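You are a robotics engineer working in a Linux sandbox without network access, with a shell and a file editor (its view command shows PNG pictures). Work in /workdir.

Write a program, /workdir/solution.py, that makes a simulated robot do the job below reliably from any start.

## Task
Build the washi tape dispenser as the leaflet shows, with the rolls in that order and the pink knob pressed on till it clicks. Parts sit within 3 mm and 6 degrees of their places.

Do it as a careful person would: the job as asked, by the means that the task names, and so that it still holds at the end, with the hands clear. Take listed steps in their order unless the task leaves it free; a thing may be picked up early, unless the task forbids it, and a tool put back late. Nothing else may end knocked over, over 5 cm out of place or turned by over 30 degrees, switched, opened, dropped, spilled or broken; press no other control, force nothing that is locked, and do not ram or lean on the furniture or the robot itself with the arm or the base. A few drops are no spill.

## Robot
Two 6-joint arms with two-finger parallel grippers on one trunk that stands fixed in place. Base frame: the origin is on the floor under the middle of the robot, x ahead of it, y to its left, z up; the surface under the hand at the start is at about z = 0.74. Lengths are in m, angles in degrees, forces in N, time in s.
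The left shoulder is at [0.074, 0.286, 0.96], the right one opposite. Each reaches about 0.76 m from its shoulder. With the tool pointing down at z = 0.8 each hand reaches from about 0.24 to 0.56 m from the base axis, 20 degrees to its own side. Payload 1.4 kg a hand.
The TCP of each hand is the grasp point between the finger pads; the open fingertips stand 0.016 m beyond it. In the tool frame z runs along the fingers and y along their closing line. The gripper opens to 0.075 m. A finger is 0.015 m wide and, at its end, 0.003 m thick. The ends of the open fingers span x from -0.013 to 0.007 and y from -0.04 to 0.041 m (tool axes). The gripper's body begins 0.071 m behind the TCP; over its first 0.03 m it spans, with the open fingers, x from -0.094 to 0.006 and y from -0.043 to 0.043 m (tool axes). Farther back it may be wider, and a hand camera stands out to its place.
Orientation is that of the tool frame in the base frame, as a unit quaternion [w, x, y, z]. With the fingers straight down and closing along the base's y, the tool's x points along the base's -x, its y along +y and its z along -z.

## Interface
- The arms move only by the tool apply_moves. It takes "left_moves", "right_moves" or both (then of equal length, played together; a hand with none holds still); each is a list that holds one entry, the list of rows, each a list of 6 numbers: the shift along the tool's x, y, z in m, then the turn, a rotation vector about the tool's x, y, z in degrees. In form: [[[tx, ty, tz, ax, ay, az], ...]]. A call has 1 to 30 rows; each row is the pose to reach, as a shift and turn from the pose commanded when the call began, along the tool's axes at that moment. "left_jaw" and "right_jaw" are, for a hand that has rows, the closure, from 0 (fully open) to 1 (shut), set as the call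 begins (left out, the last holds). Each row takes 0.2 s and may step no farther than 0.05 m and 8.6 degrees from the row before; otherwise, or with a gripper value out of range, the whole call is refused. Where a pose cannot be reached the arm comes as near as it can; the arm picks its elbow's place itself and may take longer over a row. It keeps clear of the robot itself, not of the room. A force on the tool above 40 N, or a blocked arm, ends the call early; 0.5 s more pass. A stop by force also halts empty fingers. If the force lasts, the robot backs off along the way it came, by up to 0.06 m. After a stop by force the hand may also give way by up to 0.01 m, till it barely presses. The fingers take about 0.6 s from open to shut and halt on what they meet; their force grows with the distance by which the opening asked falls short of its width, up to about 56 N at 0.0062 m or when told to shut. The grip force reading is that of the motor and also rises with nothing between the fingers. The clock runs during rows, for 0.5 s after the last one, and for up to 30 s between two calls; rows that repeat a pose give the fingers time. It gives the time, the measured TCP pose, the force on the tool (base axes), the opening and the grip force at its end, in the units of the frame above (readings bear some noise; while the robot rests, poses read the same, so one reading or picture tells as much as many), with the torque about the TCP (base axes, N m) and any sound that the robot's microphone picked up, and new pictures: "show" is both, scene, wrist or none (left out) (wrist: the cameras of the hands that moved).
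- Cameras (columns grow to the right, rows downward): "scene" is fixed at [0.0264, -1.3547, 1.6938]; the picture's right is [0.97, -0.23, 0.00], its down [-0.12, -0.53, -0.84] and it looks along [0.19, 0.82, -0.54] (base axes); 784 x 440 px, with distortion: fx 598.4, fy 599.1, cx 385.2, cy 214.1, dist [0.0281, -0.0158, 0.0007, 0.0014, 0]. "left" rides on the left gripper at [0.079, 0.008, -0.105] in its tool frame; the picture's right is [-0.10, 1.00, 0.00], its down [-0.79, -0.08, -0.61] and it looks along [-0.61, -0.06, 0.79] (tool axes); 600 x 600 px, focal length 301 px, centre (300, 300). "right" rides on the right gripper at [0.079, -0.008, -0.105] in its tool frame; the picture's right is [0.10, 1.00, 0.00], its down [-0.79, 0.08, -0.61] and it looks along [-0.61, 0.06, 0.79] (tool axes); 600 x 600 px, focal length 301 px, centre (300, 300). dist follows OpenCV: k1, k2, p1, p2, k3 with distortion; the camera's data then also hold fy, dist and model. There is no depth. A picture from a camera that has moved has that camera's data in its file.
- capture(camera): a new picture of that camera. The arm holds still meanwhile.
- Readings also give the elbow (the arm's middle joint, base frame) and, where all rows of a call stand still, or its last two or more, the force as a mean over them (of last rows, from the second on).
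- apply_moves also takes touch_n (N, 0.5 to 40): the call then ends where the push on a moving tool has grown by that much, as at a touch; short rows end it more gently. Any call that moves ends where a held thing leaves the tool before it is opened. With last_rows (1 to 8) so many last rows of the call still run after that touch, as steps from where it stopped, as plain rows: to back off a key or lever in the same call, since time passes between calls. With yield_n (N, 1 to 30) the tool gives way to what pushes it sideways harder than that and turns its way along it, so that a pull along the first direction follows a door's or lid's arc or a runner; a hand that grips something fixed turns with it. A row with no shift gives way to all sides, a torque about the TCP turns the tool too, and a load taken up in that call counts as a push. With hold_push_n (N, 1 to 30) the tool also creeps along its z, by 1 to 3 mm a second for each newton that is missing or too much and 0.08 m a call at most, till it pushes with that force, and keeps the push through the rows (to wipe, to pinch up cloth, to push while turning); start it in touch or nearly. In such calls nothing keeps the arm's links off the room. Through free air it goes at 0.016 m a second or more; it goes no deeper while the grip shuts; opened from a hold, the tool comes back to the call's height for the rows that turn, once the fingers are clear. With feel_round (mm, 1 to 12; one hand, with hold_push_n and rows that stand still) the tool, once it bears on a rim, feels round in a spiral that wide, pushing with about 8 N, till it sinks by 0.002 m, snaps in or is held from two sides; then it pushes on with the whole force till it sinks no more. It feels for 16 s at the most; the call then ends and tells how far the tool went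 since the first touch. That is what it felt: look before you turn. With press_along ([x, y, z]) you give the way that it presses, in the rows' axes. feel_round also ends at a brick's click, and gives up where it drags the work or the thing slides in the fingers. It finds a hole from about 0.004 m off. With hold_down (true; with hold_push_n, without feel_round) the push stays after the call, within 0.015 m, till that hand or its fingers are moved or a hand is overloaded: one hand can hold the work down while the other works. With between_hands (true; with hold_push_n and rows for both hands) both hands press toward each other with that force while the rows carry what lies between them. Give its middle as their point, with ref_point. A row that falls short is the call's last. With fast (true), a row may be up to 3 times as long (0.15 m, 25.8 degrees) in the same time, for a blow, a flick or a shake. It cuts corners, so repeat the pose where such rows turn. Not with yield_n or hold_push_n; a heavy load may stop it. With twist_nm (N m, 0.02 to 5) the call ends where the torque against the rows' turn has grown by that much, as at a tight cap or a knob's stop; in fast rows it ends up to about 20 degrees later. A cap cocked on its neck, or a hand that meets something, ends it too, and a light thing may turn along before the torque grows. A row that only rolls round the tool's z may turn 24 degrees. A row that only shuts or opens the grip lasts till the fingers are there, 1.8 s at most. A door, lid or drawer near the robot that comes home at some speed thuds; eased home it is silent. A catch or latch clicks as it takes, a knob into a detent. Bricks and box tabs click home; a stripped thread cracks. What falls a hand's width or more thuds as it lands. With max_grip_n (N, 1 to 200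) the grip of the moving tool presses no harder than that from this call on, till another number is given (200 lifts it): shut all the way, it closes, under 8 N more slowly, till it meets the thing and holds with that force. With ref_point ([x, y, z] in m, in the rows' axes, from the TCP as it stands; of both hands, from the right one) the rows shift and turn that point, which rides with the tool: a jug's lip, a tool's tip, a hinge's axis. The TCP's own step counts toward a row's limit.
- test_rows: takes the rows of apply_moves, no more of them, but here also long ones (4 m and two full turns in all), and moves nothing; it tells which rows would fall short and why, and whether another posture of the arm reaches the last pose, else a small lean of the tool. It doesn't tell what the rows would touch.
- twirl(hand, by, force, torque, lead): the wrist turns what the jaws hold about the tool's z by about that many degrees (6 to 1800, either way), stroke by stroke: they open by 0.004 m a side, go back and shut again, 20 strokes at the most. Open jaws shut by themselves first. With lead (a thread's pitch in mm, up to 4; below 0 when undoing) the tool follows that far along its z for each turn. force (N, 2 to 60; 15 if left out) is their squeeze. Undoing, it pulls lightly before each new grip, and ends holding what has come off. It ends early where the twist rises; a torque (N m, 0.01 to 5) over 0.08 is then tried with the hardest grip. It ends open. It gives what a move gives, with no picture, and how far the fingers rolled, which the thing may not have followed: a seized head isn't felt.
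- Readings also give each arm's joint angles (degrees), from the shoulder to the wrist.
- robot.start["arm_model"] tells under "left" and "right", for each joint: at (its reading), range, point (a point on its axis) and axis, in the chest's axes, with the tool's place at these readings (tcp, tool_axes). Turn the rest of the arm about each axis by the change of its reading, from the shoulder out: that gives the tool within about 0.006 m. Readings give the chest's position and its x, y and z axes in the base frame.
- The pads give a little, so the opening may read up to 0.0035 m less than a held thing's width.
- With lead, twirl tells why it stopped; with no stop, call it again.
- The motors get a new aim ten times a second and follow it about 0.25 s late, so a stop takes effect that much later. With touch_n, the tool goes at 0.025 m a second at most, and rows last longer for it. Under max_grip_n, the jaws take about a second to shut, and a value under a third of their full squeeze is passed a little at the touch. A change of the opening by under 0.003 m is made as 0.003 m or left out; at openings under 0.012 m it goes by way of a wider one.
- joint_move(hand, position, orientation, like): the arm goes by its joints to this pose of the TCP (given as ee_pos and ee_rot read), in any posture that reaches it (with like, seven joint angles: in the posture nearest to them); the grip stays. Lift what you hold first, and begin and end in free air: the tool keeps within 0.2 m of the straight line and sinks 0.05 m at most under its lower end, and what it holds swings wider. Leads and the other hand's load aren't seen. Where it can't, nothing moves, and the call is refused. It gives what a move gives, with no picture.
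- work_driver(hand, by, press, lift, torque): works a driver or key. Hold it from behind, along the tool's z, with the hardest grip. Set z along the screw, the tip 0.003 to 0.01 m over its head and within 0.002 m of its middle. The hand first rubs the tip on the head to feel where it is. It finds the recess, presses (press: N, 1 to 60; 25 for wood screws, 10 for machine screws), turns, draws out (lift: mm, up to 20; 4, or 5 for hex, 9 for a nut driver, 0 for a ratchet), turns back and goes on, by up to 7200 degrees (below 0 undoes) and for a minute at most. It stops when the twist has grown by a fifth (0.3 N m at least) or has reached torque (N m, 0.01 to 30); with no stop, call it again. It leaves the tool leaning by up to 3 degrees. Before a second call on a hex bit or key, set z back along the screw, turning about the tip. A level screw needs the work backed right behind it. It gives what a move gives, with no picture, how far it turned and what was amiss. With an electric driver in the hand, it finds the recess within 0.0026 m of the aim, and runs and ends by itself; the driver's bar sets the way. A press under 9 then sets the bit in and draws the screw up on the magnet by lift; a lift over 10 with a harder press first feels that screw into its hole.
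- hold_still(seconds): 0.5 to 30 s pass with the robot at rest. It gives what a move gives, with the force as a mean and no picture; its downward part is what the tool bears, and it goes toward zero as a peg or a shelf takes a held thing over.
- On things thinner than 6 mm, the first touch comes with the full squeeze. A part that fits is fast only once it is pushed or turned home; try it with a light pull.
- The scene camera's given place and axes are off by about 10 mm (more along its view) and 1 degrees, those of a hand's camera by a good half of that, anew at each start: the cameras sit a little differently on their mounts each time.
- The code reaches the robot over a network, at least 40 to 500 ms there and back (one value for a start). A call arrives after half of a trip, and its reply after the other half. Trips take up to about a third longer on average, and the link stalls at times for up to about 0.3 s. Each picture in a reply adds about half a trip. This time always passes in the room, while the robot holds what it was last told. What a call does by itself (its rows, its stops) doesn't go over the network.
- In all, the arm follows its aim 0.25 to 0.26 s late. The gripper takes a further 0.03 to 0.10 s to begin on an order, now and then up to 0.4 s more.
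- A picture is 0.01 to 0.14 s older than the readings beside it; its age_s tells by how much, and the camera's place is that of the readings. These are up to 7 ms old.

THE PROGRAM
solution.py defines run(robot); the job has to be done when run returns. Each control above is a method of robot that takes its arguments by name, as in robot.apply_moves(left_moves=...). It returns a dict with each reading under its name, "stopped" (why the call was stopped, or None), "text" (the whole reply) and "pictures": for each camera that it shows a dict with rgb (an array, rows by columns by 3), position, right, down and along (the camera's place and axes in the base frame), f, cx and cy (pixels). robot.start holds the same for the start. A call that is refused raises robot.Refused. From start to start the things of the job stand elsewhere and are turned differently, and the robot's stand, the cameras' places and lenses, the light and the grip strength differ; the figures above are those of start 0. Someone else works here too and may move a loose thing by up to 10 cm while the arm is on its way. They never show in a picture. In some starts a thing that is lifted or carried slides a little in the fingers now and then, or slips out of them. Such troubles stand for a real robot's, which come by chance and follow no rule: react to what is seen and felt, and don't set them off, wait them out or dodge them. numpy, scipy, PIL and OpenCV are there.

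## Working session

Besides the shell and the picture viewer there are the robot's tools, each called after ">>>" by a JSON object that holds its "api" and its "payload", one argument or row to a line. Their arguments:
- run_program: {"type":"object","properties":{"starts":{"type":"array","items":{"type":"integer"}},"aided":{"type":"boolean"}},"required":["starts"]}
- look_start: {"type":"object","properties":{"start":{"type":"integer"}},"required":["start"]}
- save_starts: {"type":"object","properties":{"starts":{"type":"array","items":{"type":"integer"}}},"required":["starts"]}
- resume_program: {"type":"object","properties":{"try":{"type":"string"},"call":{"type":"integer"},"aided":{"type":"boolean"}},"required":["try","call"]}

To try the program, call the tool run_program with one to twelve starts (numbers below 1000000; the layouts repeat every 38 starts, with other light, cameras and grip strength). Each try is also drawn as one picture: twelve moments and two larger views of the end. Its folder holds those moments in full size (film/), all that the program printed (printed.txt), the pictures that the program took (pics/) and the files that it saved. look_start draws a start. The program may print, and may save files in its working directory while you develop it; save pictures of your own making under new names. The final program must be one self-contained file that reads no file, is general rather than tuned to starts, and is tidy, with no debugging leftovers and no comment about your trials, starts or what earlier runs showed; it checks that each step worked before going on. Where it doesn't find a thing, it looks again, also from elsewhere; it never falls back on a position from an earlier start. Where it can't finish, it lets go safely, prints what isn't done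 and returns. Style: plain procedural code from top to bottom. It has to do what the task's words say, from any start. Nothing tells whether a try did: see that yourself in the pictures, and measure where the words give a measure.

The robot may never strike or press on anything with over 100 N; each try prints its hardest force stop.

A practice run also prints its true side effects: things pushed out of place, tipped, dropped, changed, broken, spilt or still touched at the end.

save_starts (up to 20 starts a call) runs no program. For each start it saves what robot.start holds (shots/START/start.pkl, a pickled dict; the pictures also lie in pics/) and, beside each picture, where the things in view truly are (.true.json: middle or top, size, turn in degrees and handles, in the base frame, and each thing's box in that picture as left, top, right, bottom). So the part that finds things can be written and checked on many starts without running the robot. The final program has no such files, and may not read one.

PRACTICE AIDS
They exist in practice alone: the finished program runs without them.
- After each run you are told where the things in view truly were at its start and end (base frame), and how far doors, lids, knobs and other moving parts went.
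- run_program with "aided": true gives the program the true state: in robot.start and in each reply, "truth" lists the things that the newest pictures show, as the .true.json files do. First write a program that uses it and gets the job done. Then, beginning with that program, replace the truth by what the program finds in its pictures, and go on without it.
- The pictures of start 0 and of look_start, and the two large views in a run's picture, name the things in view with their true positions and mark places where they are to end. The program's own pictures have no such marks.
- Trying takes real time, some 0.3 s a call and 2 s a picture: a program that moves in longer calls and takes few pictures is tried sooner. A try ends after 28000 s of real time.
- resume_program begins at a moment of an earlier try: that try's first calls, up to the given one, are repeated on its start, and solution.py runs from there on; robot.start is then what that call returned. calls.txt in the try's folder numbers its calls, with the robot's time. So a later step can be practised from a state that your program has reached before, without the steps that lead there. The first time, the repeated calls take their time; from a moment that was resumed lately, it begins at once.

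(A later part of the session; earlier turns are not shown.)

```bash
cd /workdir && cat src/a_math.py src/b_shapes.py src/c_parts.py
```

```text
"""Builds the washi tape dispenser: cheeks, rolls, dowel, knob and tear bar, in the leaflet's order."""
import cv2
import numpy as np
from scipy.optimize import least_squares
from scipy.spatial import ConvexHull
from scipy.spatial.transform import Rotation

MM = 1e-3
DEG = np.pi / 180
HANDS = ("left", "right")
SIDE = {"left": 1, "right": -1}
OTHER = {"left": "right", "right": "left"}


# ---------------------------------------------------------------- poses (4 x 4, also in stacks)

def shift(x=0.0, y=0.0, z=0.0):
    x, y, z = np.broadcast_arrays(x, y, z)
    T = np.tile(np.eye(4), x.shape + (1, 1))
    T[..., :3, 3] = np.stack([x, y, z], -1)
    return T


def turn(axis, angle):
    i, j = (axis + 1) % 3, (axis + 2) % 3
    T = np.tile(np.eye(4), np.shape(angle) + (1, 1))
    T[..., i, i] = T[..., j, j] = np.cos(angle)
    T[..., j, i] = np.sin(angle)
    T[..., i, j] = -np.sin(angle)
    return T


def rx(degrees):
    return turn(0, np.asarray(degrees) * DEG)


def ry(degrees):
    return turn(1, np.asarray(degrees) * DEG)


def rz(degrees):
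    return turn(2, np.asarray(degrees) * DEG)


def inv(T):
    return np.linalg.inv(T)


def pose(x):
    """Pose from a shift and a rotation vector."""
    T = shift(*x[:3])
    T[:3, :3] = Rotation.from_rotvec(x[3:]).as_matrix()
    return T


def unpose(T):
    return np.concatenate([T[..., :3, 3], Rotation.from_matrix(T[..., :3, :3]).as_rotvec()], -1)


def carry(T, points):
    return points @ np.swapaxes(T[..., :3, :3], -1, -2) + T[..., None, :3, 3]


def products(A, B):
    """Every pose of A times every pose of B."""
    return (A.reshape(-1, 1, 4, 4) @ B.reshape(1, -1, 4, 4)).reshape(-1, 4, 4)


def distance(A, B):
    return np.linalg.norm((A - B)[..., :3, 3], axis=-1)


def about(centre, T):
    """The motion T made about the pose centre."""
    return centre @ T @ inv(centre)


def between(A, B, n):
    """n poses on the straight way from A to B, B being the last."""
    x = unpose(inv(A) @ B)
    return np.array([A @ pose(x * k / n) for k in range(1, n + 1)])


# ---------------------------------------------------------------- arms

UPPER_ARM, FOREARM, ELBOW_BEND = 0.264, 0.25224, 13.76 * DEG
SHOULDER_OUT, WRIST_LINK, TCP_FROM_WRIST = 0.02, 0.074, np.array([0.044, 0, 0.1663])
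LOW = np.array([-140, -88, 22, -88, -88, -118]) * DEG
HIGH = np.array([140, 118, 175, 88, 88, 118]) * DEG
DOWN = ry(180)

arms = {}


def links(q):
    """Elbow, forearm's end, wrist and tool for joint angles q, seen from the arm's foot."""
    q = np.moveaxis(q, -1, 0)
    elbow = turn(2, q[0]) @ shift(SHOULDER_OUT) @ turn(1, q[1]) @ shift(z=UPPER_ARM)
    forearm = elbow @ turn(1, q[2] - ELBOW_BEND) @ shift(z=FOREARM)
    wrist = forearm @ turn(1, q[3] + ELBOW_BEND) @ shift(z=WRIST_LINK) @ DOWN
    return elbow, forearm, wrist, wrist @ turn(0, q[4]) @ turn(2, q[5]) @ DOWN @ shift(*TCP_FROM_WRIST)


def angles(T):
    """Joint angles that put the tool at T, seen from the arm's foot."""
    w = T[..., :3, 3] - T[..., :3, :3] @ TCP_FROM_WRIST
    swing = np.arctan2(w[..., 1], w[..., 0])
    R = turn(2, -swing) @ T @ DOWN
    pitch = np.arctan2(R[..., 0, 2], R[..., 2, 2])
    out = np.hypot(w[..., 0], w[..., 1]) - SHOULDER_OUT + WRIST_LINK * np.sin(pitch)
    up = w[..., 2] + WRIST_LINK * np.cos(pitch)
    bend = np.arccos(np.clip((out**2 + up**2 - UPPER_ARM**2 - FOREARM**2) / (2 * UPPER_ARM * FOREARM), -1, 1))
    lift = np.arctan2(out, up) - np.arctan2(FOREARM * np.sin(bend), UPPER_ARM + FOREARM * np.cos(bend))
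    return np.stack([swing, lift, bend + ELBOW_BEND, pitch + np.pi - lift - bend - ELBOW_BEND,
                     np.arcsin(np.clip(-R[..., 1, 2], -1, 1)), np.arctan2(R[..., 1, 0], R[..., 1, 1])], -1)


# ---------------------------------------------------------------- shapes (given in mm, kept in m)

def hull(corners):
    """Convex shape: its faces as A p <= b, and its edges."""
    corners = np.array(corners, float) * MM
    found = ConvexHull(corners)
    planes, lines = found.equations, []
    for i, (triangle, neighbours) in enumerate(zip(found.simplices, found.neighbors)):
        for k, j in enumerate(neighbours):
            if j > i and planes[i, :3] @ planes[j, :3] < 0.999:
                lines.append(corners[np.delete(triangle, k)])
    planes = np.unique(planes.round(7), axis=0)
    middle = corners.mean(0)
    return dict(A=planes[:, :3], b=-planes[:, 3], lines=np.array(lines), rims=(), origin=np.zeros(3), corners=corners,
                middle=middle, radius=np.linalg.norm(corners - middle, axis=1).max())


def box(xs, ys, zs):
    return hull([(x, y, z) for x in xs for y in ys for z in zs])


def drum(radius, y0, y1, taper=0.0):
    """Cylinder about the y axis; its radius at y0 is less by the taper."""
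    rims = np.array([(radius - taper, y0), (radius, y1)])
    shape = hull([(r * np.cos(t), y, r * np.sin(t)) for t in np.arange(24) * 15 * DEG for r, y in rims])
    return dict(shape, lines=np.zeros((0, 2, 3)), rims=rims * MM, corners=shape["corners"][np.arange(48) % 4 < 2])


def solid(shape, colour, *holes):
    return dict(shape, colour=np.log(np.array(colour, float)), holes=holes)


def moved(shape, by):
    return dict(shape, b=shape["b"] + shape["A"] @ by, holes=[moved(hole, by) for hole in shape.get("holes", ())],
                **{key: shape[key] + by for key in ("lines", "origin", "corners", "middle")})


def outline(solids, gap, eye=None):
    """Points along all edges and their directions; seen from an eye, the flanks of cylinders too."""
    lines, points, tangents = [], [], []
    for body in solids:
        for shape in (body, *body["holes"]):
            lines += list(shape["lines"])
            for r, y in shape["rims"]:
                t = np.linspace(0, 2 * np.pi, int(2 * np.pi * r / gap) + 4, endpoint=False)
                points.append(shape["origin"] + np.c_[r * np.cos(t), 0 * t + y, r * np.sin(t)])
                tangents.append(np.c_[-np.sin(t), 0 * t, np.cos(t)])
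        if eye is not None and len(body["rims"]):
            x, _, z = eye - body["origin"]
            for t in np.arctan2(z, x) + np.array([1, -1]) * np.arccos(min(1, body["rims"][1, 0] / np.hypot(x, z))):
                lines.append(body["origin"] + [[r * np.cos(t), y, r * np.sin(t)] for r, y in body["rims"]])
    for a, b in lines:
        length = np.linalg.norm(b - a)
        n = max(1, int(length / gap))
        points.append(a + np.outer(np.arange(n) + 0.5, b - a) / n)
        tangents.append(np.tile((b - a) / length, (n, 1)))
    return np.vstack(points), np.vstack(tangents)


def skin(solids, gap):
    """Points that stand for some solids in collision checks."""
    return np.vstack([outline(solids, gap)[0]] + [body["corners"] for body in solids])


def outside(shape, points):
    return (points @ shape["A"].T - shape["b"]).max(-1)


def passage(shape, eye, rays, grow=0.0):
    """Where rays enter and leave a convex shape, and by which faces."""
    slope = rays @ shape["A"].T
    slope[abs(slope) < 1e-9] = 1e-9
    t = (shape["b"] + grow - shape["A"] @ eye) / slope
    enter, leave = np.where(slope < 0, t, -np.inf), np.where(slope > 0, t, np.inf)
    return enter.max(1), leave.min(1), enter.argmax(1), leave.argmin(1)


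def cast(scene, eye, rays):
    """Depth, log colour and index of what rays meet in a scene, which is a list of (solids, pose)."""
    depth, owner = np.full(len(rays), np.inf), np.full(len(rays), -1)
    colour = np.tile(np.log(WOOD), (len(rays), 1))
    for index, (solids, T) in enumerate(scene):
        R = T[:3, :3]
        start, ways = R.T @ (eye - T[:3, 3]), rays @ R
        for body in solids:
            to = body["middle"] - start
            i = np.flatnonzero(to @ to - (ways @ to) ** 2 < body["radius"] ** 2)
            if not len(i):
                continue
            t, leave, face, _ = passage(body, start, ways[i])
            normal = body["A"][face]
            for hole in body["holes"]:
                t0, t1, _, face = passage(hole, start, ways[i], 1e-6)
                through = (t0 <= t) & (t < t1)
                t, normal = np.where(through, t1, t), np.where(through[:, None], -hole["A"][face], normal)
            hit = (t > 0) & (t < leave) & (t < depth[i])
            light = np.interp(normal[hit] @ R[2], [-1, 0, 1], [0.35, 0.48, 1]) if body["colour"].max() > 4 else 1
            depth[i[hit]], owner[i[hit]] = t[hit], index
            colour[i[hit]] = body["colour"] + np.log(light)[..., None]
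    return depth, colour, owner


# ---------------------------------------------------------------- the hand and the room

WALNUT, WOOD, SLATE = (115, 80, 62), (178, 142, 98), (73, 82, 96)
WHITE, PAPER, BLACK = (195, 184, 174), (230, 220, 205), (30, 30, 30)
FULL_OPENING = 0.075

FINGER_CUTS = [[(-6.8, 0.1, 16), (4.7, 0.1, 16), (5.3, 2.7, 16), (-6.8, 2.7, 16)],
               [(-29.9, 0.7, -11), (5.0, 0.1, -11), (5.3, 7.5, -11), (-29.9, 5, -11)],
               [(-46.6, 2.1, -29), (5.2, 0.1, -45), (5.5, 21.5, -45), (-46.6, 12, -29)],
               [(-95, 2, -52), (-95, 2, -64), (5.2, 0.1, -64), (5.5, 26, -64), (-95, 22, -64)]]
FINGERS = {s: [solid(hull(np.array(a + b) * [1, s, 1]), BLACK) for a, b in zip(FINGER_CUTS, FINGER_CUTS[1:])]
           for s in (1, -1)}
PALM = [solid(box((-95, 9), (-46, 46), (-101, -63)), BLACK), solid(box((-74, -14), (-30, 30), (-196, -101)), BLACK),
        solid(box((0, 70), (-14, 14), (-112, -92)), BLACK), solid(box((68, 94), (-20, 20), (-126, -100)), BLACK)]
WRIST = [solid(box((-90, 40), (-32, 32), (-32, 105)), BLACK)]
ARM_LINK = [solid(box((-70, 30), (-32, 32), (-270, 30)), WHITE)]
FINGER_SKIN = {s: np.vstack([skin(FINGERS[s][:2], 7 * MM), skin(FINGERS[s][2:], 20 * MM)]) for s in (1, -1)}
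PALM_SKIN, WRIST_SKIN, LINK_SKIN = skin(PALM, 20 * MM), skin(WRIST, 35 * MM), skin(ARM_LINK, 50 * MM)

PLATFORM = [solid(box((-100, 163), (-430, 430), (-200, -85)), BLACK)]
TABLE = [solid(box((-450, 600), (-800, 800), (-100, -10)), WOOD)]
BOARD = [solid(box((-211, 119), (-400, 400), (-10, -4)), SLATE)]
LEAFLET = [solid(hull([(x, y, z) for y in (-210, 210) for x, z in ((0, 0), (134, 265), (135, 265), (1, 0))]), PAPER)]
LEAFLET_ROOM = [solid(hull([(x, y, z) for y in (-230, 230) for x, z in ((-8, 0), (130, 275), (200, 275), (200, 0))]), PAPER)]
BOARD_TOP, BOARD_THICKNESS = 0.746, 6 * MM


def hand_scene(tool, width):
    return [(FINGERS[s], tool @ shift(y=s * width / 2)) for s in (1, -1)] + [(PALM, tool)]


def hand_skin(width):
    return np.vstack([FINGER_SKIN[s] + [0, s * width / 2, 0] for s in (1, -1)] + [PALM_SKIN])


# ---------------------------------------------------------------- the parts
# Each has its own frame, with the axes that it has in the finished dispenser: x ahead, y left, z up.

ROLL_COLOURS = dict(red=(150, 41, 38), orange=(190, 95, 39), yellow=(186, 152, 44),
                    green=(60, 109, 53), blue=(60, 97, 152), purple=(92, 54, 117))
PINK = (180, 71, 113)
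AXLE_X, AXLE_Z, POCKET_PITCH, CHEEK_Y, SLOT_X, FLOOR_Z = 14.1 * MM, 38.4 * MM, 21 * MM, 73 * MM, -33.05 * MM, 3.8 * MM
SPINS = ry(np.arange(0, 360, 15))
UP = (0, 0, 0.035)


def grasp(frame, width, depth, cost, final=True):
    """Tool pose with the fingertips reaching depth past the frame's origin. Only a final grasp suits the part's goal."""
    return dict(tool=frame @ shift(0.5 * MM, 0, (depth - 16) * MM), width=width * MM, cost=cost, final=final)


def grasps_across(diameter, tip_y, tilts, final=()):
    """Grasps of a drum across its diameter from its -y end; the lowest fingertip corner stays short of tip_y."""
    found = []
    for tilt in tilts:
        corner = 3 * np.cos(tilt * DEG) + 6 * abs(np.sin(tilt * DEG))
        frame = shift(y=(tip_y - corner) * MM) @ rx(-90) @ ry(-tilt)
        found.append(grasp(frame, diameter, 3, abs(tilt - 10) / 60, tilt in final))
    return found


def spare(holds, T, cost, **changes):
    """The same grasps elsewhere on the part, for bringing it into a better position."""
    return [dict(hold, tool=T @ hold["tool"], cost=cost, final=False, **changes) for hold in holds]


def kind(solids, colour, rests, leans=(), **more):
    """All that is known of a kind of part.

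    rests: the poses and yaws in which it may lie about. leans: its turns when it has fallen against something.
    stands: how it may be set down for a new grasp. approach: where it comes to its goal from.
    tenon: the axis along its foot, half the foot's length, the foot's z, its depth and its tilt at entry.
    """
    points = skin(solids, 8 * MM)
    inner = np.random.default_rng(0).uniform(points.min(0), points.max(0), (3000, 3))
    within = [np.all([outside(body, inner) < -1.2 * MM] + [outside(hole, inner) > 2 * MM for hole in body["holes"]], 0)
              for body in solids]
    yaws = np.arange(0, 360, 30 if np.ptp(points) < 0.08 else 6)
    leans = [(shift(z=-carry(T, points)[:, 2].min()) @ T, yaws) for T in leans]
    return dict(solids=solids, colour=colour, rests=rests, leans=leans, skin=points, inner=inner[np.any(within, 0)][:240],
                hollow=colour in ROLL_COLOURS.values(), approach=UP, hands=HANDS) | more


BASE = kind(
    [solid(box((-50, 50), (-92, 92), (0, 15.8)), WALNUT, box((-40.4, -25.7), (-65.4, 65.4), (3.8, 15.8)),
           *[box((-1.3, 29.5), (y - 5.35, y + 5.35), (3.8, 15.8)) for y in (-73, 73)])]
    + [solid(box(xs, (-64.8, 64.8), (15.8, 25)), WALNUT) for xs in ((-11.7, -5.7), (33.9, 39.9))]
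    + [solid(box((-5.7, 33.9), (y - 2, y + 2), (15.8, 27.3)), WALNUT) for y in range(-63, 64, 21)],
    WALNUT, [])

CHEEK = kind(
    [solid(box((-26, 26), (-5, 5), (-22.5, 19.5)), WOOD, drum(10.5, -5, 5)),
     solid(box((-15, 15), (-5, 5), (-33.5, -22.5)), WOOD)],
    WOOD, [(shift(z=34 * MM), range(0, 180, 10)), (shift(z=5 * MM) @ rx(90), range(0, 360, 15))],
    leans=[*rx([30, 65, 115, 150, 180]), *ry([-25, 25]) @ rx(90), ry(90)],
    symmetries=rz([0, 180]), squeeze=45, tenon=(0, 15 * MM, -33.5 * MM, 11 * MM, 9),
    grasps=[grasp(shift(x=-12 * MM * np.sin(t * DEG), z=10 * MM) @ ry(-t) @ DOWN, 10, 8, abs(t - 20) / 60) for t in (-15, 0, 12, 22, 32, 40, 46, 52)]
    + [grasp(shift(y=-2 * s * MM, z=-4 * MM) @ rx(-90 * s) @ rz(90) @ ry(-t), 52, 3 - abs(t) / 12, 1, False)
       for s in (1, -1) for t in (-35, 0, 30, 45, 54)]
    + [grasp(ry(t) @ shift(z=18 * MM) @ DOWN, 10, 5, 2, False) for t in (-135, -90, -45, 45, 90, 135, 180)],
    stands=[(shift(z=5 * MM) @ rx(90), range(0, 360, 45)), (shift(z=33.5 * MM), range(0, 180, 30))])

ROLLS = {name: kind(
    [solid(drum(22.5, -7.5, 7.5), colour, drum(16.1, -7.5, 7.5)), solid(drum(16.1, -7.5, 7.5), WHITE, drum(14.4, -7.5, 7.5))],
    colour, [(shift(z=7.5 * MM) @ rx(-90), [0]), (shift(z=22.5 * MM), range(0, 180, 15))], leans=rx([-70, -45, -20]),
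    symmetries=products(SPINS, rz([0, 180])), squeeze=20, tenon=(0, 0, -22.5 * MM, 11.5 * MM, 0),
    grasps=grasps_across(45, 4.5, (-35, -15, 0, 15, 30, 40, 45, 50, 54)) + [grasp(shift(z=22.5 * MM) @ DOWN, 15, 9, 0)]
    + spare(grasps_across(45, 3, (-30, 0, 25, 40)), shift(z=18.5 * MM), 3, width=11 * MM)
    + spare(grasps_across(45, 6, (75, 90, 110)), shift(), 1),
    stands=[(shift(z=7.5 * MM) @ rx(-90), [0]), (shift(z=22.5 * MM), range(0, 180, 30))])
    for name, colour in ROLL_COLOURS.items()}

DOWEL = kind(
    [solid(drum(*size), WOOD) for size in ((14.3, 75, 92.5), (9.8, -77, 75), (9.8, -81.3, -77, 2), (4.2, -90.5, -81.3), (4.2, -92.5, -90.5, 0.9))],
    WOOD, [(shift(z=21 * MM), range(0, 360, 4)), (shift(z=12 * MM) @ rx(1.5), range(0, 360, 4))], leans=rx([-22, -10, 10, 22]),
    symmetries=SPINS, squeeze=56, approach=(0, 0.18, 0), hands=["left"],
    grasps=[grasp(shift(y=y * MM) @ rx(-t) @ rz(-90) @ DOWN, 28.6, 5, abs(t - 33) / 10) for t, y in ((25, 91), (33, 89), (42, 88))]
    + [grasp(shift(y=y * MM) @ rx(-t) @ rz(-90) @ DOWN, 19.6, 5, 2, False) for y in (-45, 0, 45) for t in (-25, 0, 35)],
    stands=[(shift(z=12 * MM) @ rx(1.5), range(0, 360, 45))])

KNOB_GRASPS = grasps_across(28.5, 5, (-35, -15, 0, 15, 30, 40, 45, 50, 54), (40, 45, 50, 54))
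KNOB = kind(
    [solid(drum(14.25, -8.75, 8.75), PINK)],
    PINK, [(shift(z=8.75 * MM) @ rx(-90), [0]), (shift(z=14.25 * MM), range(0, 180, 15))], leans=rx([-65, -30]),
    symmetries=SPINS, squeeze=56, approach=(0, -0.03, 0), hands=["right"],
    grasps=KNOB_GRASPS + spare(KNOB_GRASPS[::2], rz(180), 0.5) + spare(grasps_across(28.5, 6, (90,)), shift(), 0.5),
    stands=[(shift(z=8.75 * MM) @ rx(-90), [0]), (shift(z=14.25 * MM), range(0, 360, 30))])

BAR = kind(
    [solid(box((-7, 7), (-65, 65), (-14, 14)), WHITE), solid(hull([(x, y, z) for y in (-65, 65) for x, z in ((-2.9, 14), (2.9, 14), (0, 19.5))]), WHITE)],
    WHITE, [(shift(z=14 * MM), range(0, 180, 5)), (shift(z=7 * MM) @ ry(90), range(0, 360, 5))],
    leans=[ry(50), ry(130), rx(13), *rx([-13, 13]) @ ry(90)],
    symmetries=rz([0, 180]), squeeze=45, tenon=(1, 65 * MM, -14 * MM, 12 * MM, 4),
    grasps=[grasp(shift(y=y * MM, z=9 * MM) @ rx(-t) @ rz(-90) @ DOWN, 14, 5, abs(y) / 50 + abs(t) / 60)
            for y in (-55, -30, 0, 30, 55) for t in (-30, -15, 0, 15, 30, 45)]
    + [grasp(shift(-1 * MM, y * MM, 2.7 * MM) @ ry(90) @ rz(90 * s) @ ry(-t), 33.5, 5, 1, False)
       for y in (-40, 40) for s in (1, -1) for t in (-20, 0, 20, 40)],
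    stands=[(shift(z=14 * MM), range(0, 180, 30)), (shift(z=7 * MM) @ ry(90), range(0, 360, 60)), (shift(z=65 * MM) @ rx(90), range(0, 360, 45))])

GOALS = {"left cheek": shift(AXLE_X, CHEEK_Y, AXLE_Z), "right cheek": shift(AXLE_X, -CHEEK_Y, AXLE_Z),
         **{name: shift(AXLE_X, (2.5 - k) * POCKET_PITCH, AXLE_Z) for k, name in enumerate(ROLLS)},
         "dowel": shift(AXLE_X, 3 * MM, AXLE_Z), "knob": shift(AXLE_X, -87.1 * MM, AXLE_Z), "bar": shift(SLOT_X, 0, 17.8 * MM)}

AXLE_WAY = [solid(box((-12, 40), (-150, 310), (20, 80)), BLACK)]
HAND_WAY = AXLE_WAY + [solid(box((-160, 120), (-150, 150), (0, 80)), BLACK)]
CHEEK_HOLDER = [solid(box((-30, 30), (-15, 15), (-34.5, -22.5)), (60, 68, 80))]
DOWEL_RESTS = [solid(box((-16, 16), (y - 6, y + 6), (-21, -6)), (50, 56, 66)) for y in (-50, 50)]
```

```bash
cd /workdir && cat src/d_world.py src/g_plan.py
```

```text
# ---------------------------------------------------------------- what is known of the room

things = {}    # name: its kind, what it is on (a hand, the base or None for the table) and its pose there
fixtures = []  # (solids, pose) of all that stays where it is
sounds = []    # what the microphone has picked up


def tool_at(hand, q):
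    """Where the tool truly is at the joint angles q."""
    arm = arms[hand]
    return arm["true_foot"] @ links(q + arm["offsets"])[3]


def angles_for(hand, T):
    arm = arms[hand]
    return angles(inv(arm["true_foot"]) @ T) - arm["offsets"]


def tool(hand):
    return tool_at(hand, arms[hand]["q"])


def leeway(hand, q):
    """Degrees to the nearest joint limit; below zero where the pose is out of reach."""
    stretched = q[..., 2] + arms[hand]["offsets"][2] - LOW[2]
    return np.minimum(np.minimum(q - LOW, HIGH - q).min(-1), stretched) / DEG


def frame_of(holder):
    return np.eye(4) if holder is None else things["base"]["pose"] if holder == "base" else tool(holder)


def where(name):
    thing = things[name]
    return frame_of(thing["on"]) @ thing["pose"]


def record(name, T, on=None):
    things[name].update(on=on, pose=inv(frame_of(on)) @ T)


def held_by(hand):
    return next((name for name, thing in things.items() if thing["on"] == hand), None)


def lose(name):
    things[name].update(last=where(name), on=None, pose=None)


def arm_scene(hand, q, width):
    arm = arms[hand]
    elbow, forearm, wrist, T = [arm["true_foot"] @ link for link in links(q + arm["offsets"])]
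    return hand_scene(T, width) + [(WRIST, wrist), (ARM_LINK, forearm), (ARM_LINK, elbow)]


def room(*without):
    """The scene without the arms and without the named things."""
    return fixtures + [(thing["kind"]["solids"], where(name)) for name, thing in things.items()
                       if name not in without and thing["pose"] is not None]


def obstacles(hand, *without):
    """All that this arm has to keep clear of."""
    other = arms[OTHER[hand]]
    return room(*without, held_by(hand)) + arm_scene(OTHER[hand], other["q"], other["width"])


def clearance(points, scene, enough=0.04):
    """How near each set of points (..., n, 3) comes to the scene."""
    flat = points.reshape(-1, 3)
    gap = np.full(len(flat), enough)
    low, high = flat.min(0), flat.max(0)
    for solids, T in scene:
        for body in solids:
            corners = carry(T, body["corners"])
            a, b = corners.min(0) - enough, corners.max(0) + enough
            if (a < high).all() and (b > low).all():
                i = np.flatnonzero(((flat > a) & (flat < b)).all(1))
                gap[i] = np.minimum(gap[i], outside(body, (flat[i] - T[:3, 3]) @ T[:3, :3]))
    return gap.reshape(points.shape[:-1])


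def hand_clearance(tools, width, scene):
    """The hand's least gap to the scene, less an allowance that grows with the distance from the fingertips."""
    points = hand_skin(width)
    allowance = 0.06 * np.hypot(points[:, 0], points[:, 2] - 0.016)
    return (clearance(carry(tools, points), scene) - allowance).min(-1)


def arm_clearance(hand, q, width, scene, load=None):
    """The same for the whole arm at the joint angles q, with the points of what it holds."""
    arm = arms[hand]
    _, forearm, wrist, tools = [arm["true_foot"] @ link for link in links(q + arm["offsets"])]
    points = np.concatenate([carry(wrist, WRIST_SKIN), carry(forearm, LINK_SKIN)], -2)
    gap = np.minimum(hand_clearance(tools, width, scene), clearance(points, scene).min(-1) - 0.01)
    return gap if load is None else np.minimum(gap, clearance(carry(tools, load), scene).min(-1))


def load_of(hand):
    held = things.get(held_by(hand))
    return held and carry(held["pose"], held["kind"]["skin"])


# ---------------------------------------------------------------- moving

FRICTION = np.array([0.29, 0.40, 0.25, 0.28, 0.22, 0.22]) * DEG  # by so much a joint trails its aim
STIFFNESS = np.array([75, 75, 75, 14, 12, 10])  # N m per radian
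BACKLASH = np.array([0.12, 0, 0, 0, 0, 0]) * DEG


class Failed(Exception):
    """A step did not work."""


def read_pose(reply, hand):
    w, x, y, z = reply[hand + "_ee_rot"]
    T = shift(*reply[hand + "_ee_pos"])
    T[:3, :3] = Rotation.from_quat([x, y, z, w]).as_matrix()
    return T


def read_camera(picture):
    T = shift(*picture["position"])
    T[:3, :3] = Rotation.from_matrix(np.c_[picture["right"], picture["down"], picture["along"]]).as_matrix()
    return T


def note(reply):
    """Takes in the readings of a reply. A picture's data give the tool's turn with more digits."""
    sounds.append(str(reply.get("heard", "")))
    for hand, arm in arms.items():
        T = read_pose(reply, hand)
        if hand in reply["pictures"]:
            T[:3, :3] = read_camera(reply["pictures"][hand])[:3, :3] @ arm["given_mount"][:3, :3].T
        arm["motors"] = angles(inv(arm["foot"]) @ T)
        arm["q"] = np.clip(arm["q"], arm["motors"] - BACKLASH, arm["motors"] + BACKLASH)
        arm["width"] = reply[hand + "_gripper_width"]
        arm["force"] = np.array(reply[hand + "_contact_force"])


def take_aim(robot, hand):
    """Commands the arm to be where it is, so that the commanded pose is known."""
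    arm = arms[hand]
    T = arm["foot"] @ links(arm["motors"])[3]
    x, y, z, w = Rotation.from_matrix(T[:3, :3]).as_quat().tolist()
    arm["aim"] = arm["motors"]
    try:
        note(robot.joint_move(hand=hand, position=T[:3, 3].tolist(), orientation=[w, x, y, z]))
    except robot.Refused:
        pass


def rows_to(hand, aims):
    """The rows that take the arm's aim to these joint angles."""
    return [(unpose(inv(links(arms[hand]["aim"])[3]) @ links(aims)[3]) / ([1] * 3 + [DEG] * 3)).tolist()]


def send(robot, hand, aims, pace=1.0, rest=1, **options):
    """Sends the arm's aim through these joint angles. Returns the last reply."""
    arm = arms[hand]
    pace = min(pace, 0.4) if held_by(hand) else pace
    stride, swing = 0.046 * pace, 8 * DEG * min(1, 2 * pace)
    way = [arm["aim"]]
    for aim in aims:
        for n in range(1, 200):
            steps = np.linspace(way[-1], aim, n + 1)
            poses = links(steps)[3]
            moves = unpose(inv(poses[:-1]) @ poses[1:]) / ([stride] * 3 + [swing] * 3)
            if max(np.linalg.norm(moves.reshape(-1, 3), axis=1).max(), abs(aim - way[-1]).max() / n / swing) <= 1:
                break
        way += list(steps[1:])
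    way = np.array(way[1:] + way[-1:] * rest)
    for first in range(0, len(way), 30):
        part = way[first:first + 30]
        reply = robot.apply_moves(**{hand + "_moves": rows_to(hand, part)}, **options)
        arm["aim"] = part[-1]
        note(reply)
        log_reply(hand, reply)
        if reply["stopped"]:
            arm["aim"] = arm["motors"]
        name = held_by(hand)
        if name and (arm["width"] < things[name]["width"] - 5 * MM or "left the tool" in str(reply["stopped"])):
            lose(name)
            raise Failed(f"the {name} slipped out of the fingers")
        if reply["stopped"]:
            break
    return reply


def follow(robot, hand, path, **options):
    """Moves the joints along a path, aiming ahead by what their friction holds back."""
    arm = arms[hand]
    q, lead, aims = arm["q"], np.clip(arm["aim"] - arm["q"], -2 * FRICTION, 2 * FRICTION), []
    for target in path:
        way = np.sign(target - q) * (abs(target - q) > 0.03 * DEG)
        sticking = np.maximum(way * lead - FRICTION, 0) * np.exp(-abs(target - q) / (0.7 * DEG))
        lead = np.where(way == 0, lead, way * (FRICTION + sticking))
        aims.append(target + lead)
        q = target
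    return send(robot, hand, aims, **options)


def slide(robot, hand, T, **options):
    """Moves the tool in a straight line."""
    start = tool(hand)
    x = unpose(inv(start) @ T)
    path = angles_for(hand, between(start, T, int(np.linalg.norm(x[:3]) / 0.02 + np.linalg.norm(x[3:]) / 0.1) + 1))
    if leeway(hand, path).min() < min(-3, leeway(hand, arms[hand]["q"]) - 1):
        raise Failed("out of reach")
    return follow(robot, hand, path, **options)


def settle(robot, hand, T, within=0.7 * MM, tries=4):
    """Nudges the tool till the readings show it at T."""
    for _ in range(tries):
        if np.linalg.norm((tool(hand) - T)[:3, 3]) < within:
            return
        slide(robot, hand, T)


def set_jaw(robot, hand, width, force=None):
    """Opens the fingers to a width; with a force, shuts them on what is between them."""
    options = {hand + "_jaw": float(np.clip(1 - width / FULL_OPENING, 0, 1)), "max_grip_n": force or 200}
    return send(robot, hand, [arms[hand]["aim"]], rest=5 if force else 1, **options)


def route(hand, goal):
    """Joint angles to pass through on a clear way to the joint angles goal."""
    arm = arms[hand]
    start, scene, load = arm["q"], obstacles(hand), load_of(hand)
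    ends = np.array([start, goal])
    end_gaps = arm_clearance(hand, ends, arm["width"], scene, load)
    tools = tool_at(hand, ends)
    raised = [angles_for(hand, shift(z=up) @ tools) for up in (0.03, 0.07, 0.12)]
    backed = [angles_for(hand, tools @ shift(z=-back)) for back in (0.04, 0.09)]
    ways = [[]] + [[(q[0] + q[1]) / 2] for q in raised] + [list(q) for q in raised + backed]
    ways += [[a[0], b[1]] for a in raised + backed for b in raised + backed if a is not b]
    for tuck in (0.2, 0.5, 1):
        ways += [[q[0], *q + tuck * (arm["park"] - q) * [0, 1, 1, 1, 0, 0], q[1]] for q in [ends] + raised + backed]
    best_gap, best = -1, None
    for way in ways:
        stops = np.array([start, *way, goal])
        if way and leeway(hand, stops[1:-1]).min() < 0:
            continue
        q = np.vstack([np.linspace(a, b, int(abs(b - a).max() / (2.5 * DEG)) + 3) for a, b in zip(stops, stops[1:])])
        away = np.linalg.norm(tool_at(hand, q)[:, None, :3, 3] - tools[:, :3, 3], axis=2)
        wanted = np.minimum(0.018, (end_gaps - MM + 0.15 * away).min(1))
        gap = (arm_clearance(hand, q, arm["width"], scene, load) - wanted).min()
        if gap > best_gap:
            best_gap, best = gap, stops[1:]
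        if gap >= 0:
            break
    if best_gap < -0.008:
        raise Failed("no clear way")
    return best


def travel(robot, hand, T):
    """Takes the tool to T, clear of all that is known."""
    goal = angles_for(hand, T)
    if leeway(hand, goal) < -1:
        raise Failed("out of reach")
    reply = follow(robot, hand, np.repeat(route(hand, goal), 2, axis=0), rest=0)
    if not reply["stopped"] and abs(arms[hand]["motors"] - goal).max() > DEG:
        reply = send(robot, hand, [arms[hand]["aim"]])
    if reply["stopped"]:
        raise Failed("stopped on the way: " + reply["stopped"])
    if np.linalg.norm((tool(hand) - T)[:3, 3]) > 0.01:
        take_aim(robot, hand)
        raise Failed("the arm fell short")


def come_down(robot, hand, T):
    """Takes the tool to T, the last part of the way straight down."""
    above = shift(z=[0.03, 0.02, 0.01, 0]) @ T
    travel(robot, hand, above[np.argmax(leeway(hand, angles_for(hand, above)) > 0)])
    slide(robot, hand, T)


def park(robot, hand):
    if abs(arms[hand]["q"] - arms[hand]["park"]).max() > 3 * DEG:
        travel(robot, hand, tool_at(hand, arms[hand]["park"]))


# ---------------------------------------------------------------- choosing grasps

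PLAY, RELAY_COST = 14 * MM, 2.5


def reach_cost(hand, tools, approach):
    """Grows as the arm nears its limits at these tool poses or at the start of their approach; inf beyond them."""
    ends = np.array([tools, shift(*approach) @ tools])
    q = angles_for(hand, ends)
    spare = leeway(hand, q).min(0)
    cost = 4 * np.exp(-np.maximum(spare, 0) / 7) + 0.15 * ((q[0] / [2, 9, 9, 2, 1, 2]) ** 2).sum(-1)
    return np.where((spare > 0) & (tools[..., 2, 2] < -0.2), cost, np.inf)


def hold_costs(hand, what, poses, scene, approach, play, least_gap=0.0):
    """For each pose of a part and each of its grasps: the cost of holding it so, and the tool's pose.

    The fingers need play beyond the part's width.
    """
    costs, chosen = [], []
    for hold in what["grasps"]:
        tools = poses[:, None] @ what["symmetries"] @ hold["tool"]
        cost = reach_cost(hand, tools, approach)
        order = np.argsort(cost, 1)[:, :8 if len(poses) == 1 else 3]
        tools, cost = np.take_along_axis(tools, order[..., None, None], 1), np.take_along_axis(cost, order, 1)
        able = np.isfinite(cost)
        if able.any():
            gap = arm_clearance(hand, angles_for(hand, tools[able]), min(hold["width"] + play, FULL_OPENING), scene)
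            cost[able] += np.where(gap > least_gap, 3 * np.exp(-np.maximum(gap, least_gap) / (3 * MM)), np.inf)
        best = np.arange(len(poses)), cost.argmin(1)
        costs.append(cost[best])
        chosen.append(tools[best])
    return np.stack(costs, 1), np.stack(chosen, 1)


def best_hold(hand, name, T, hold, approach=UP, play=PLAY):
    """The easiest tool pose for this grasp of the part at T, among those that its symmetry allows."""
    what = dict(things[name]["kind"], grasps=[hold])
    cost, tools = hold_costs(hand, what, T[None], hindrances(name, T), approach, play, -3 * MM)
    if not np.isfinite(cost[0, 0]):
        raise Failed("no room for the hand")
    return tools[0, 0]


def hindrances(name, T):
    """The scene for a hand that holds a part at T; the rolls in the pockets give way to the fingers."""
    among_rolls = name in ROLLS and np.linalg.norm((inv(where("base")) @ T - GOALS[name])[:3, 3]) < 0.01
    return room(name, *[key for key in ROLLS if among_rolls and things[key]["on"] == "base"])


def resting_places(name, way):
    """Poses at which a part may be set down: on the board, with the most room around, and clear of a way at the base."""
    what, scene = things[name]["kind"], room(name)[4:] + [(way, where("base")), (way, shift(z=-0.02) @ where("base"))]
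    grid = np.array([(x, y, BOARD_TOP + 0.012) for x in np.arange(0.28, 0.56, 0.015) for y in np.arange(-0.33, 0.34, 0.015)])
    grid = grid[on_board(grid, -0.001) & on_board(grid + [0.04, 0.04, 0]) & on_board(grid - [0.035, 0.04, 0])]
    spots = []
    for spot in grid[np.argsort(0.12 * abs(grid[:, 1]) - clearance(grid, scene, 0.09))]:
        if len(spots) < 8 and all(np.linalg.norm(spot - other) > 0.05 for other in spots):
            spots.append(spot)
    rests = np.array([rz(yaw) @ rest for rest, yaws in what["stands"] for yaw in yaws])
    places = products(shift(*np.array(spots)[:, :2].T, BOARD_TOP), rests)
    points = carry(places, what["skin"])
    free = (clearance(points, scene, 0.02).min(1) > 0.012) & on_board(points.reshape(-1, 3)).reshape(len(places), -1).all(1)
    if not free.any():
        raise Failed(f"there is no room to set the {name} down")
    return places[free]


def parking_place(hand, name, hold):
    """Where to leave a part that is held so: lying low and, if that can be, out of the hands' way."""
    for way in (HAND_WAY, AXLE_WAY):
        places = resting_places(name, way)
        costs = hold_costs(hand, dict(things[name]["kind"], grasps=[hold]), places, room(name), UP, PLAY)[0][:, 0] + 60 * places[:, 2, 3]
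        if np.isfinite(costs.min()):
            return places[costs.argmin()]
    raise Failed(f"there is no room to set the {name} down")


def askew_grasp(name):
    """The hand and grasp for a part that no plain grasp reaches: the fingers may lean, stand skew or stay higher."""
    what, T, scene = things[name]["kind"], where(name), room(name)
    best_cost, best = np.inf, None
    for hold in what["grasps"]:
        plain = T @ what["symmetries"] @ hold["tool"]
        plain = plain[(plain[:, 2, 2] < -0.3) & (abs(plain[:, 2, 1]) < 0.7)]
        tips = shift(*(plain @ shift(z=0.012))[:, :3, 3].T) @ turn(2, np.arctan2(-plain[:, 0, 1], plain[:, 1, 1]))
        twists = [(lean, 0) for lean in ((0, 8, 18, 28, 38) if hold["width"] < 0.02 else (0, 8))]
        twists += [(0, skew) for skew in (15, 25, 35) if name == "bar"]
        for lean, skew in twists if len(plain) else ():
            width = hold["width"] / np.cos(skew * DEG) + 0.012 * np.tan((lean + skew) * DEG)
            for up in (0, 3 * MM, 6 * MM):
                tools = np.concatenate([about(tips, shift(z=up) @ rx(s * lean) @ rz(s * skew)) @ plain for s in (1, -1)])
                for hand in HANDS:
                    cost = reach_cost(hand, tools, UP) + (lean + skew) / 10 + up / (4 * MM) + 1.5 * things[name]["tried"].count((hand, lean + skew))
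                    able = np.flatnonzero(cost < best_cost)
                    if len(able):
                        gap = arm_clearance(hand, angles_for(hand, tools[able]), width + 9 * MM, scene)
                        cost = cost[able] + np.where(gap > -6 * MM, 2 * np.exp(-np.maximum(gap, -6 * MM) / (3 * MM)), np.inf)
                        if cost.min() < best_cost:
                            k = able[cost.argmin()]
                            best_cost, best = cost.min(), (hand, dict(
                                hold, tool=inv(T) @ tools[k], aligned=inv(T) @ shift(z=up) @ plain[k % len(plain)], opening=width + 9 * MM,
                                retreat=-0.035 * tools[k, :3, 2], key=lean + skew))
                            LAST = (lean, skew, up / MM, gap[cost.argmin()] / MM, hold["width"] / MM)
    if best is None:
        raise Failed(f"the {name} is out of reach")
    log("askew", name, best[0], best_cost, *LAST)
    return best


def plan(name):
    """The hand and grasp to pick a part with, and where to set it down for a new grasp (None: at its goal)."""
    what, goal, scene = things[name]["kind"], where("base") @ GOALS[name], room(name)
    prices = np.array([hold["cost"] for hold in what["grasps"]])
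    picks, tools, onward, stops = {}, {}, {}, {hand: [None] * len(prices) for hand in HANDS}
    for hand in HANDS:
        (picks[hand],), (tools[hand],) = hold_costs(hand, what, where(name)[None], scene, UP, PLAY)
        picks[hand] += [0.7 * things[name]["tried"].count((hand, g)) for g in range(len(prices))]
        onward[hand] = hold_costs(hand, what, goal[None], hindrances(name, goal), what["approach"], 3 * MM)[0][0] + prices
        onward[hand][[hand not in what["hands"] or not hold["final"] for hold in what["grasps"]]] = np.inf
    if min((picks[hand] + onward[hand]).min() for hand in HANDS) > RELAY_COST:
        places = resting_places(name, AXLE_WAY)
        there = {hand: hold_costs(hand, what, places, scene, UP, PLAY)[0] for hand in HANDS}
        for _ in range(2):
            remaining = RELAY_COST + np.min([(there[hand] + onward[hand]).min(1) for hand in HANDS], 0)
            for hand in HANDS:
                relayed = there[hand] + remaining[:, None] + prices
                for g in np.flatnonzero(relayed.min(0) < onward[hand]):
                    onward[hand][g], stops[hand][g] = relayed[:, g].min(), places[relayed[:, g].argmin()]
    hand = min(HANDS, key=lambda hand: (picks[hand] + onward[hand]).min())
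    g = (picks[hand] + onward[hand]).argmin()
    log("plan", name, hand, g, picks[hand][g], onward[hand][g], None if stops[hand][g] is None else unpose(stops[hand][g]) / ([MM] * 3 + [DEG] * 3))
    if not np.isfinite(picks[hand][g] + onward[hand][g]):
        return *askew_grasp(name), None
    hold = what["grasps"][g]
    return hand, dict(hold, tool=inv(where(name)) @ tools[hand][g], opening=hold["width"] + PLAY, retreat=UP, key=g), stops[hand][g]


def shut_in(name):
    """Whether a loose part near the base will be hard to get at once the parts before it are in place."""
    if distance(where(name), where("base")) > 0.22 or where(name)[0, 3] < where("base")[0, 3]:
        return False
    earlier = list(GOALS)[:list(GOALS).index(name)]
    scenes = room(name), room(name, *earlier) + [(things[key]["kind"]["solids"], where("base") @ GOALS[key]) for key in earlier]
    what = things[name]["kind"]
    now, later = [min((hold_costs(hand, what, where(name)[None], scene, UP, PLAY)[0][0] + [hold["cost"] for hold in what["grasps"]]).min()
                      for hand in HANDS) for scene in scenes]
    return later > now + 2 or later == np.inf


def in_the_way(name):
    """The loose parts to move first: those that would be shut in, and those where the dowel or the knob has to pass."""
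    loose = [key for key in GOALS if key != name and things[key]["on"] is None and things[key]["pose"] is not None]
    return [key for key in loose if things[key]["tried"] == [] and shut_in(key)
            or name == "dowel" and clearance(carry(where(key), things[key]["kind"]["skin"]), [(AXLE_WAY, where("base"))]).min() < 0]
```

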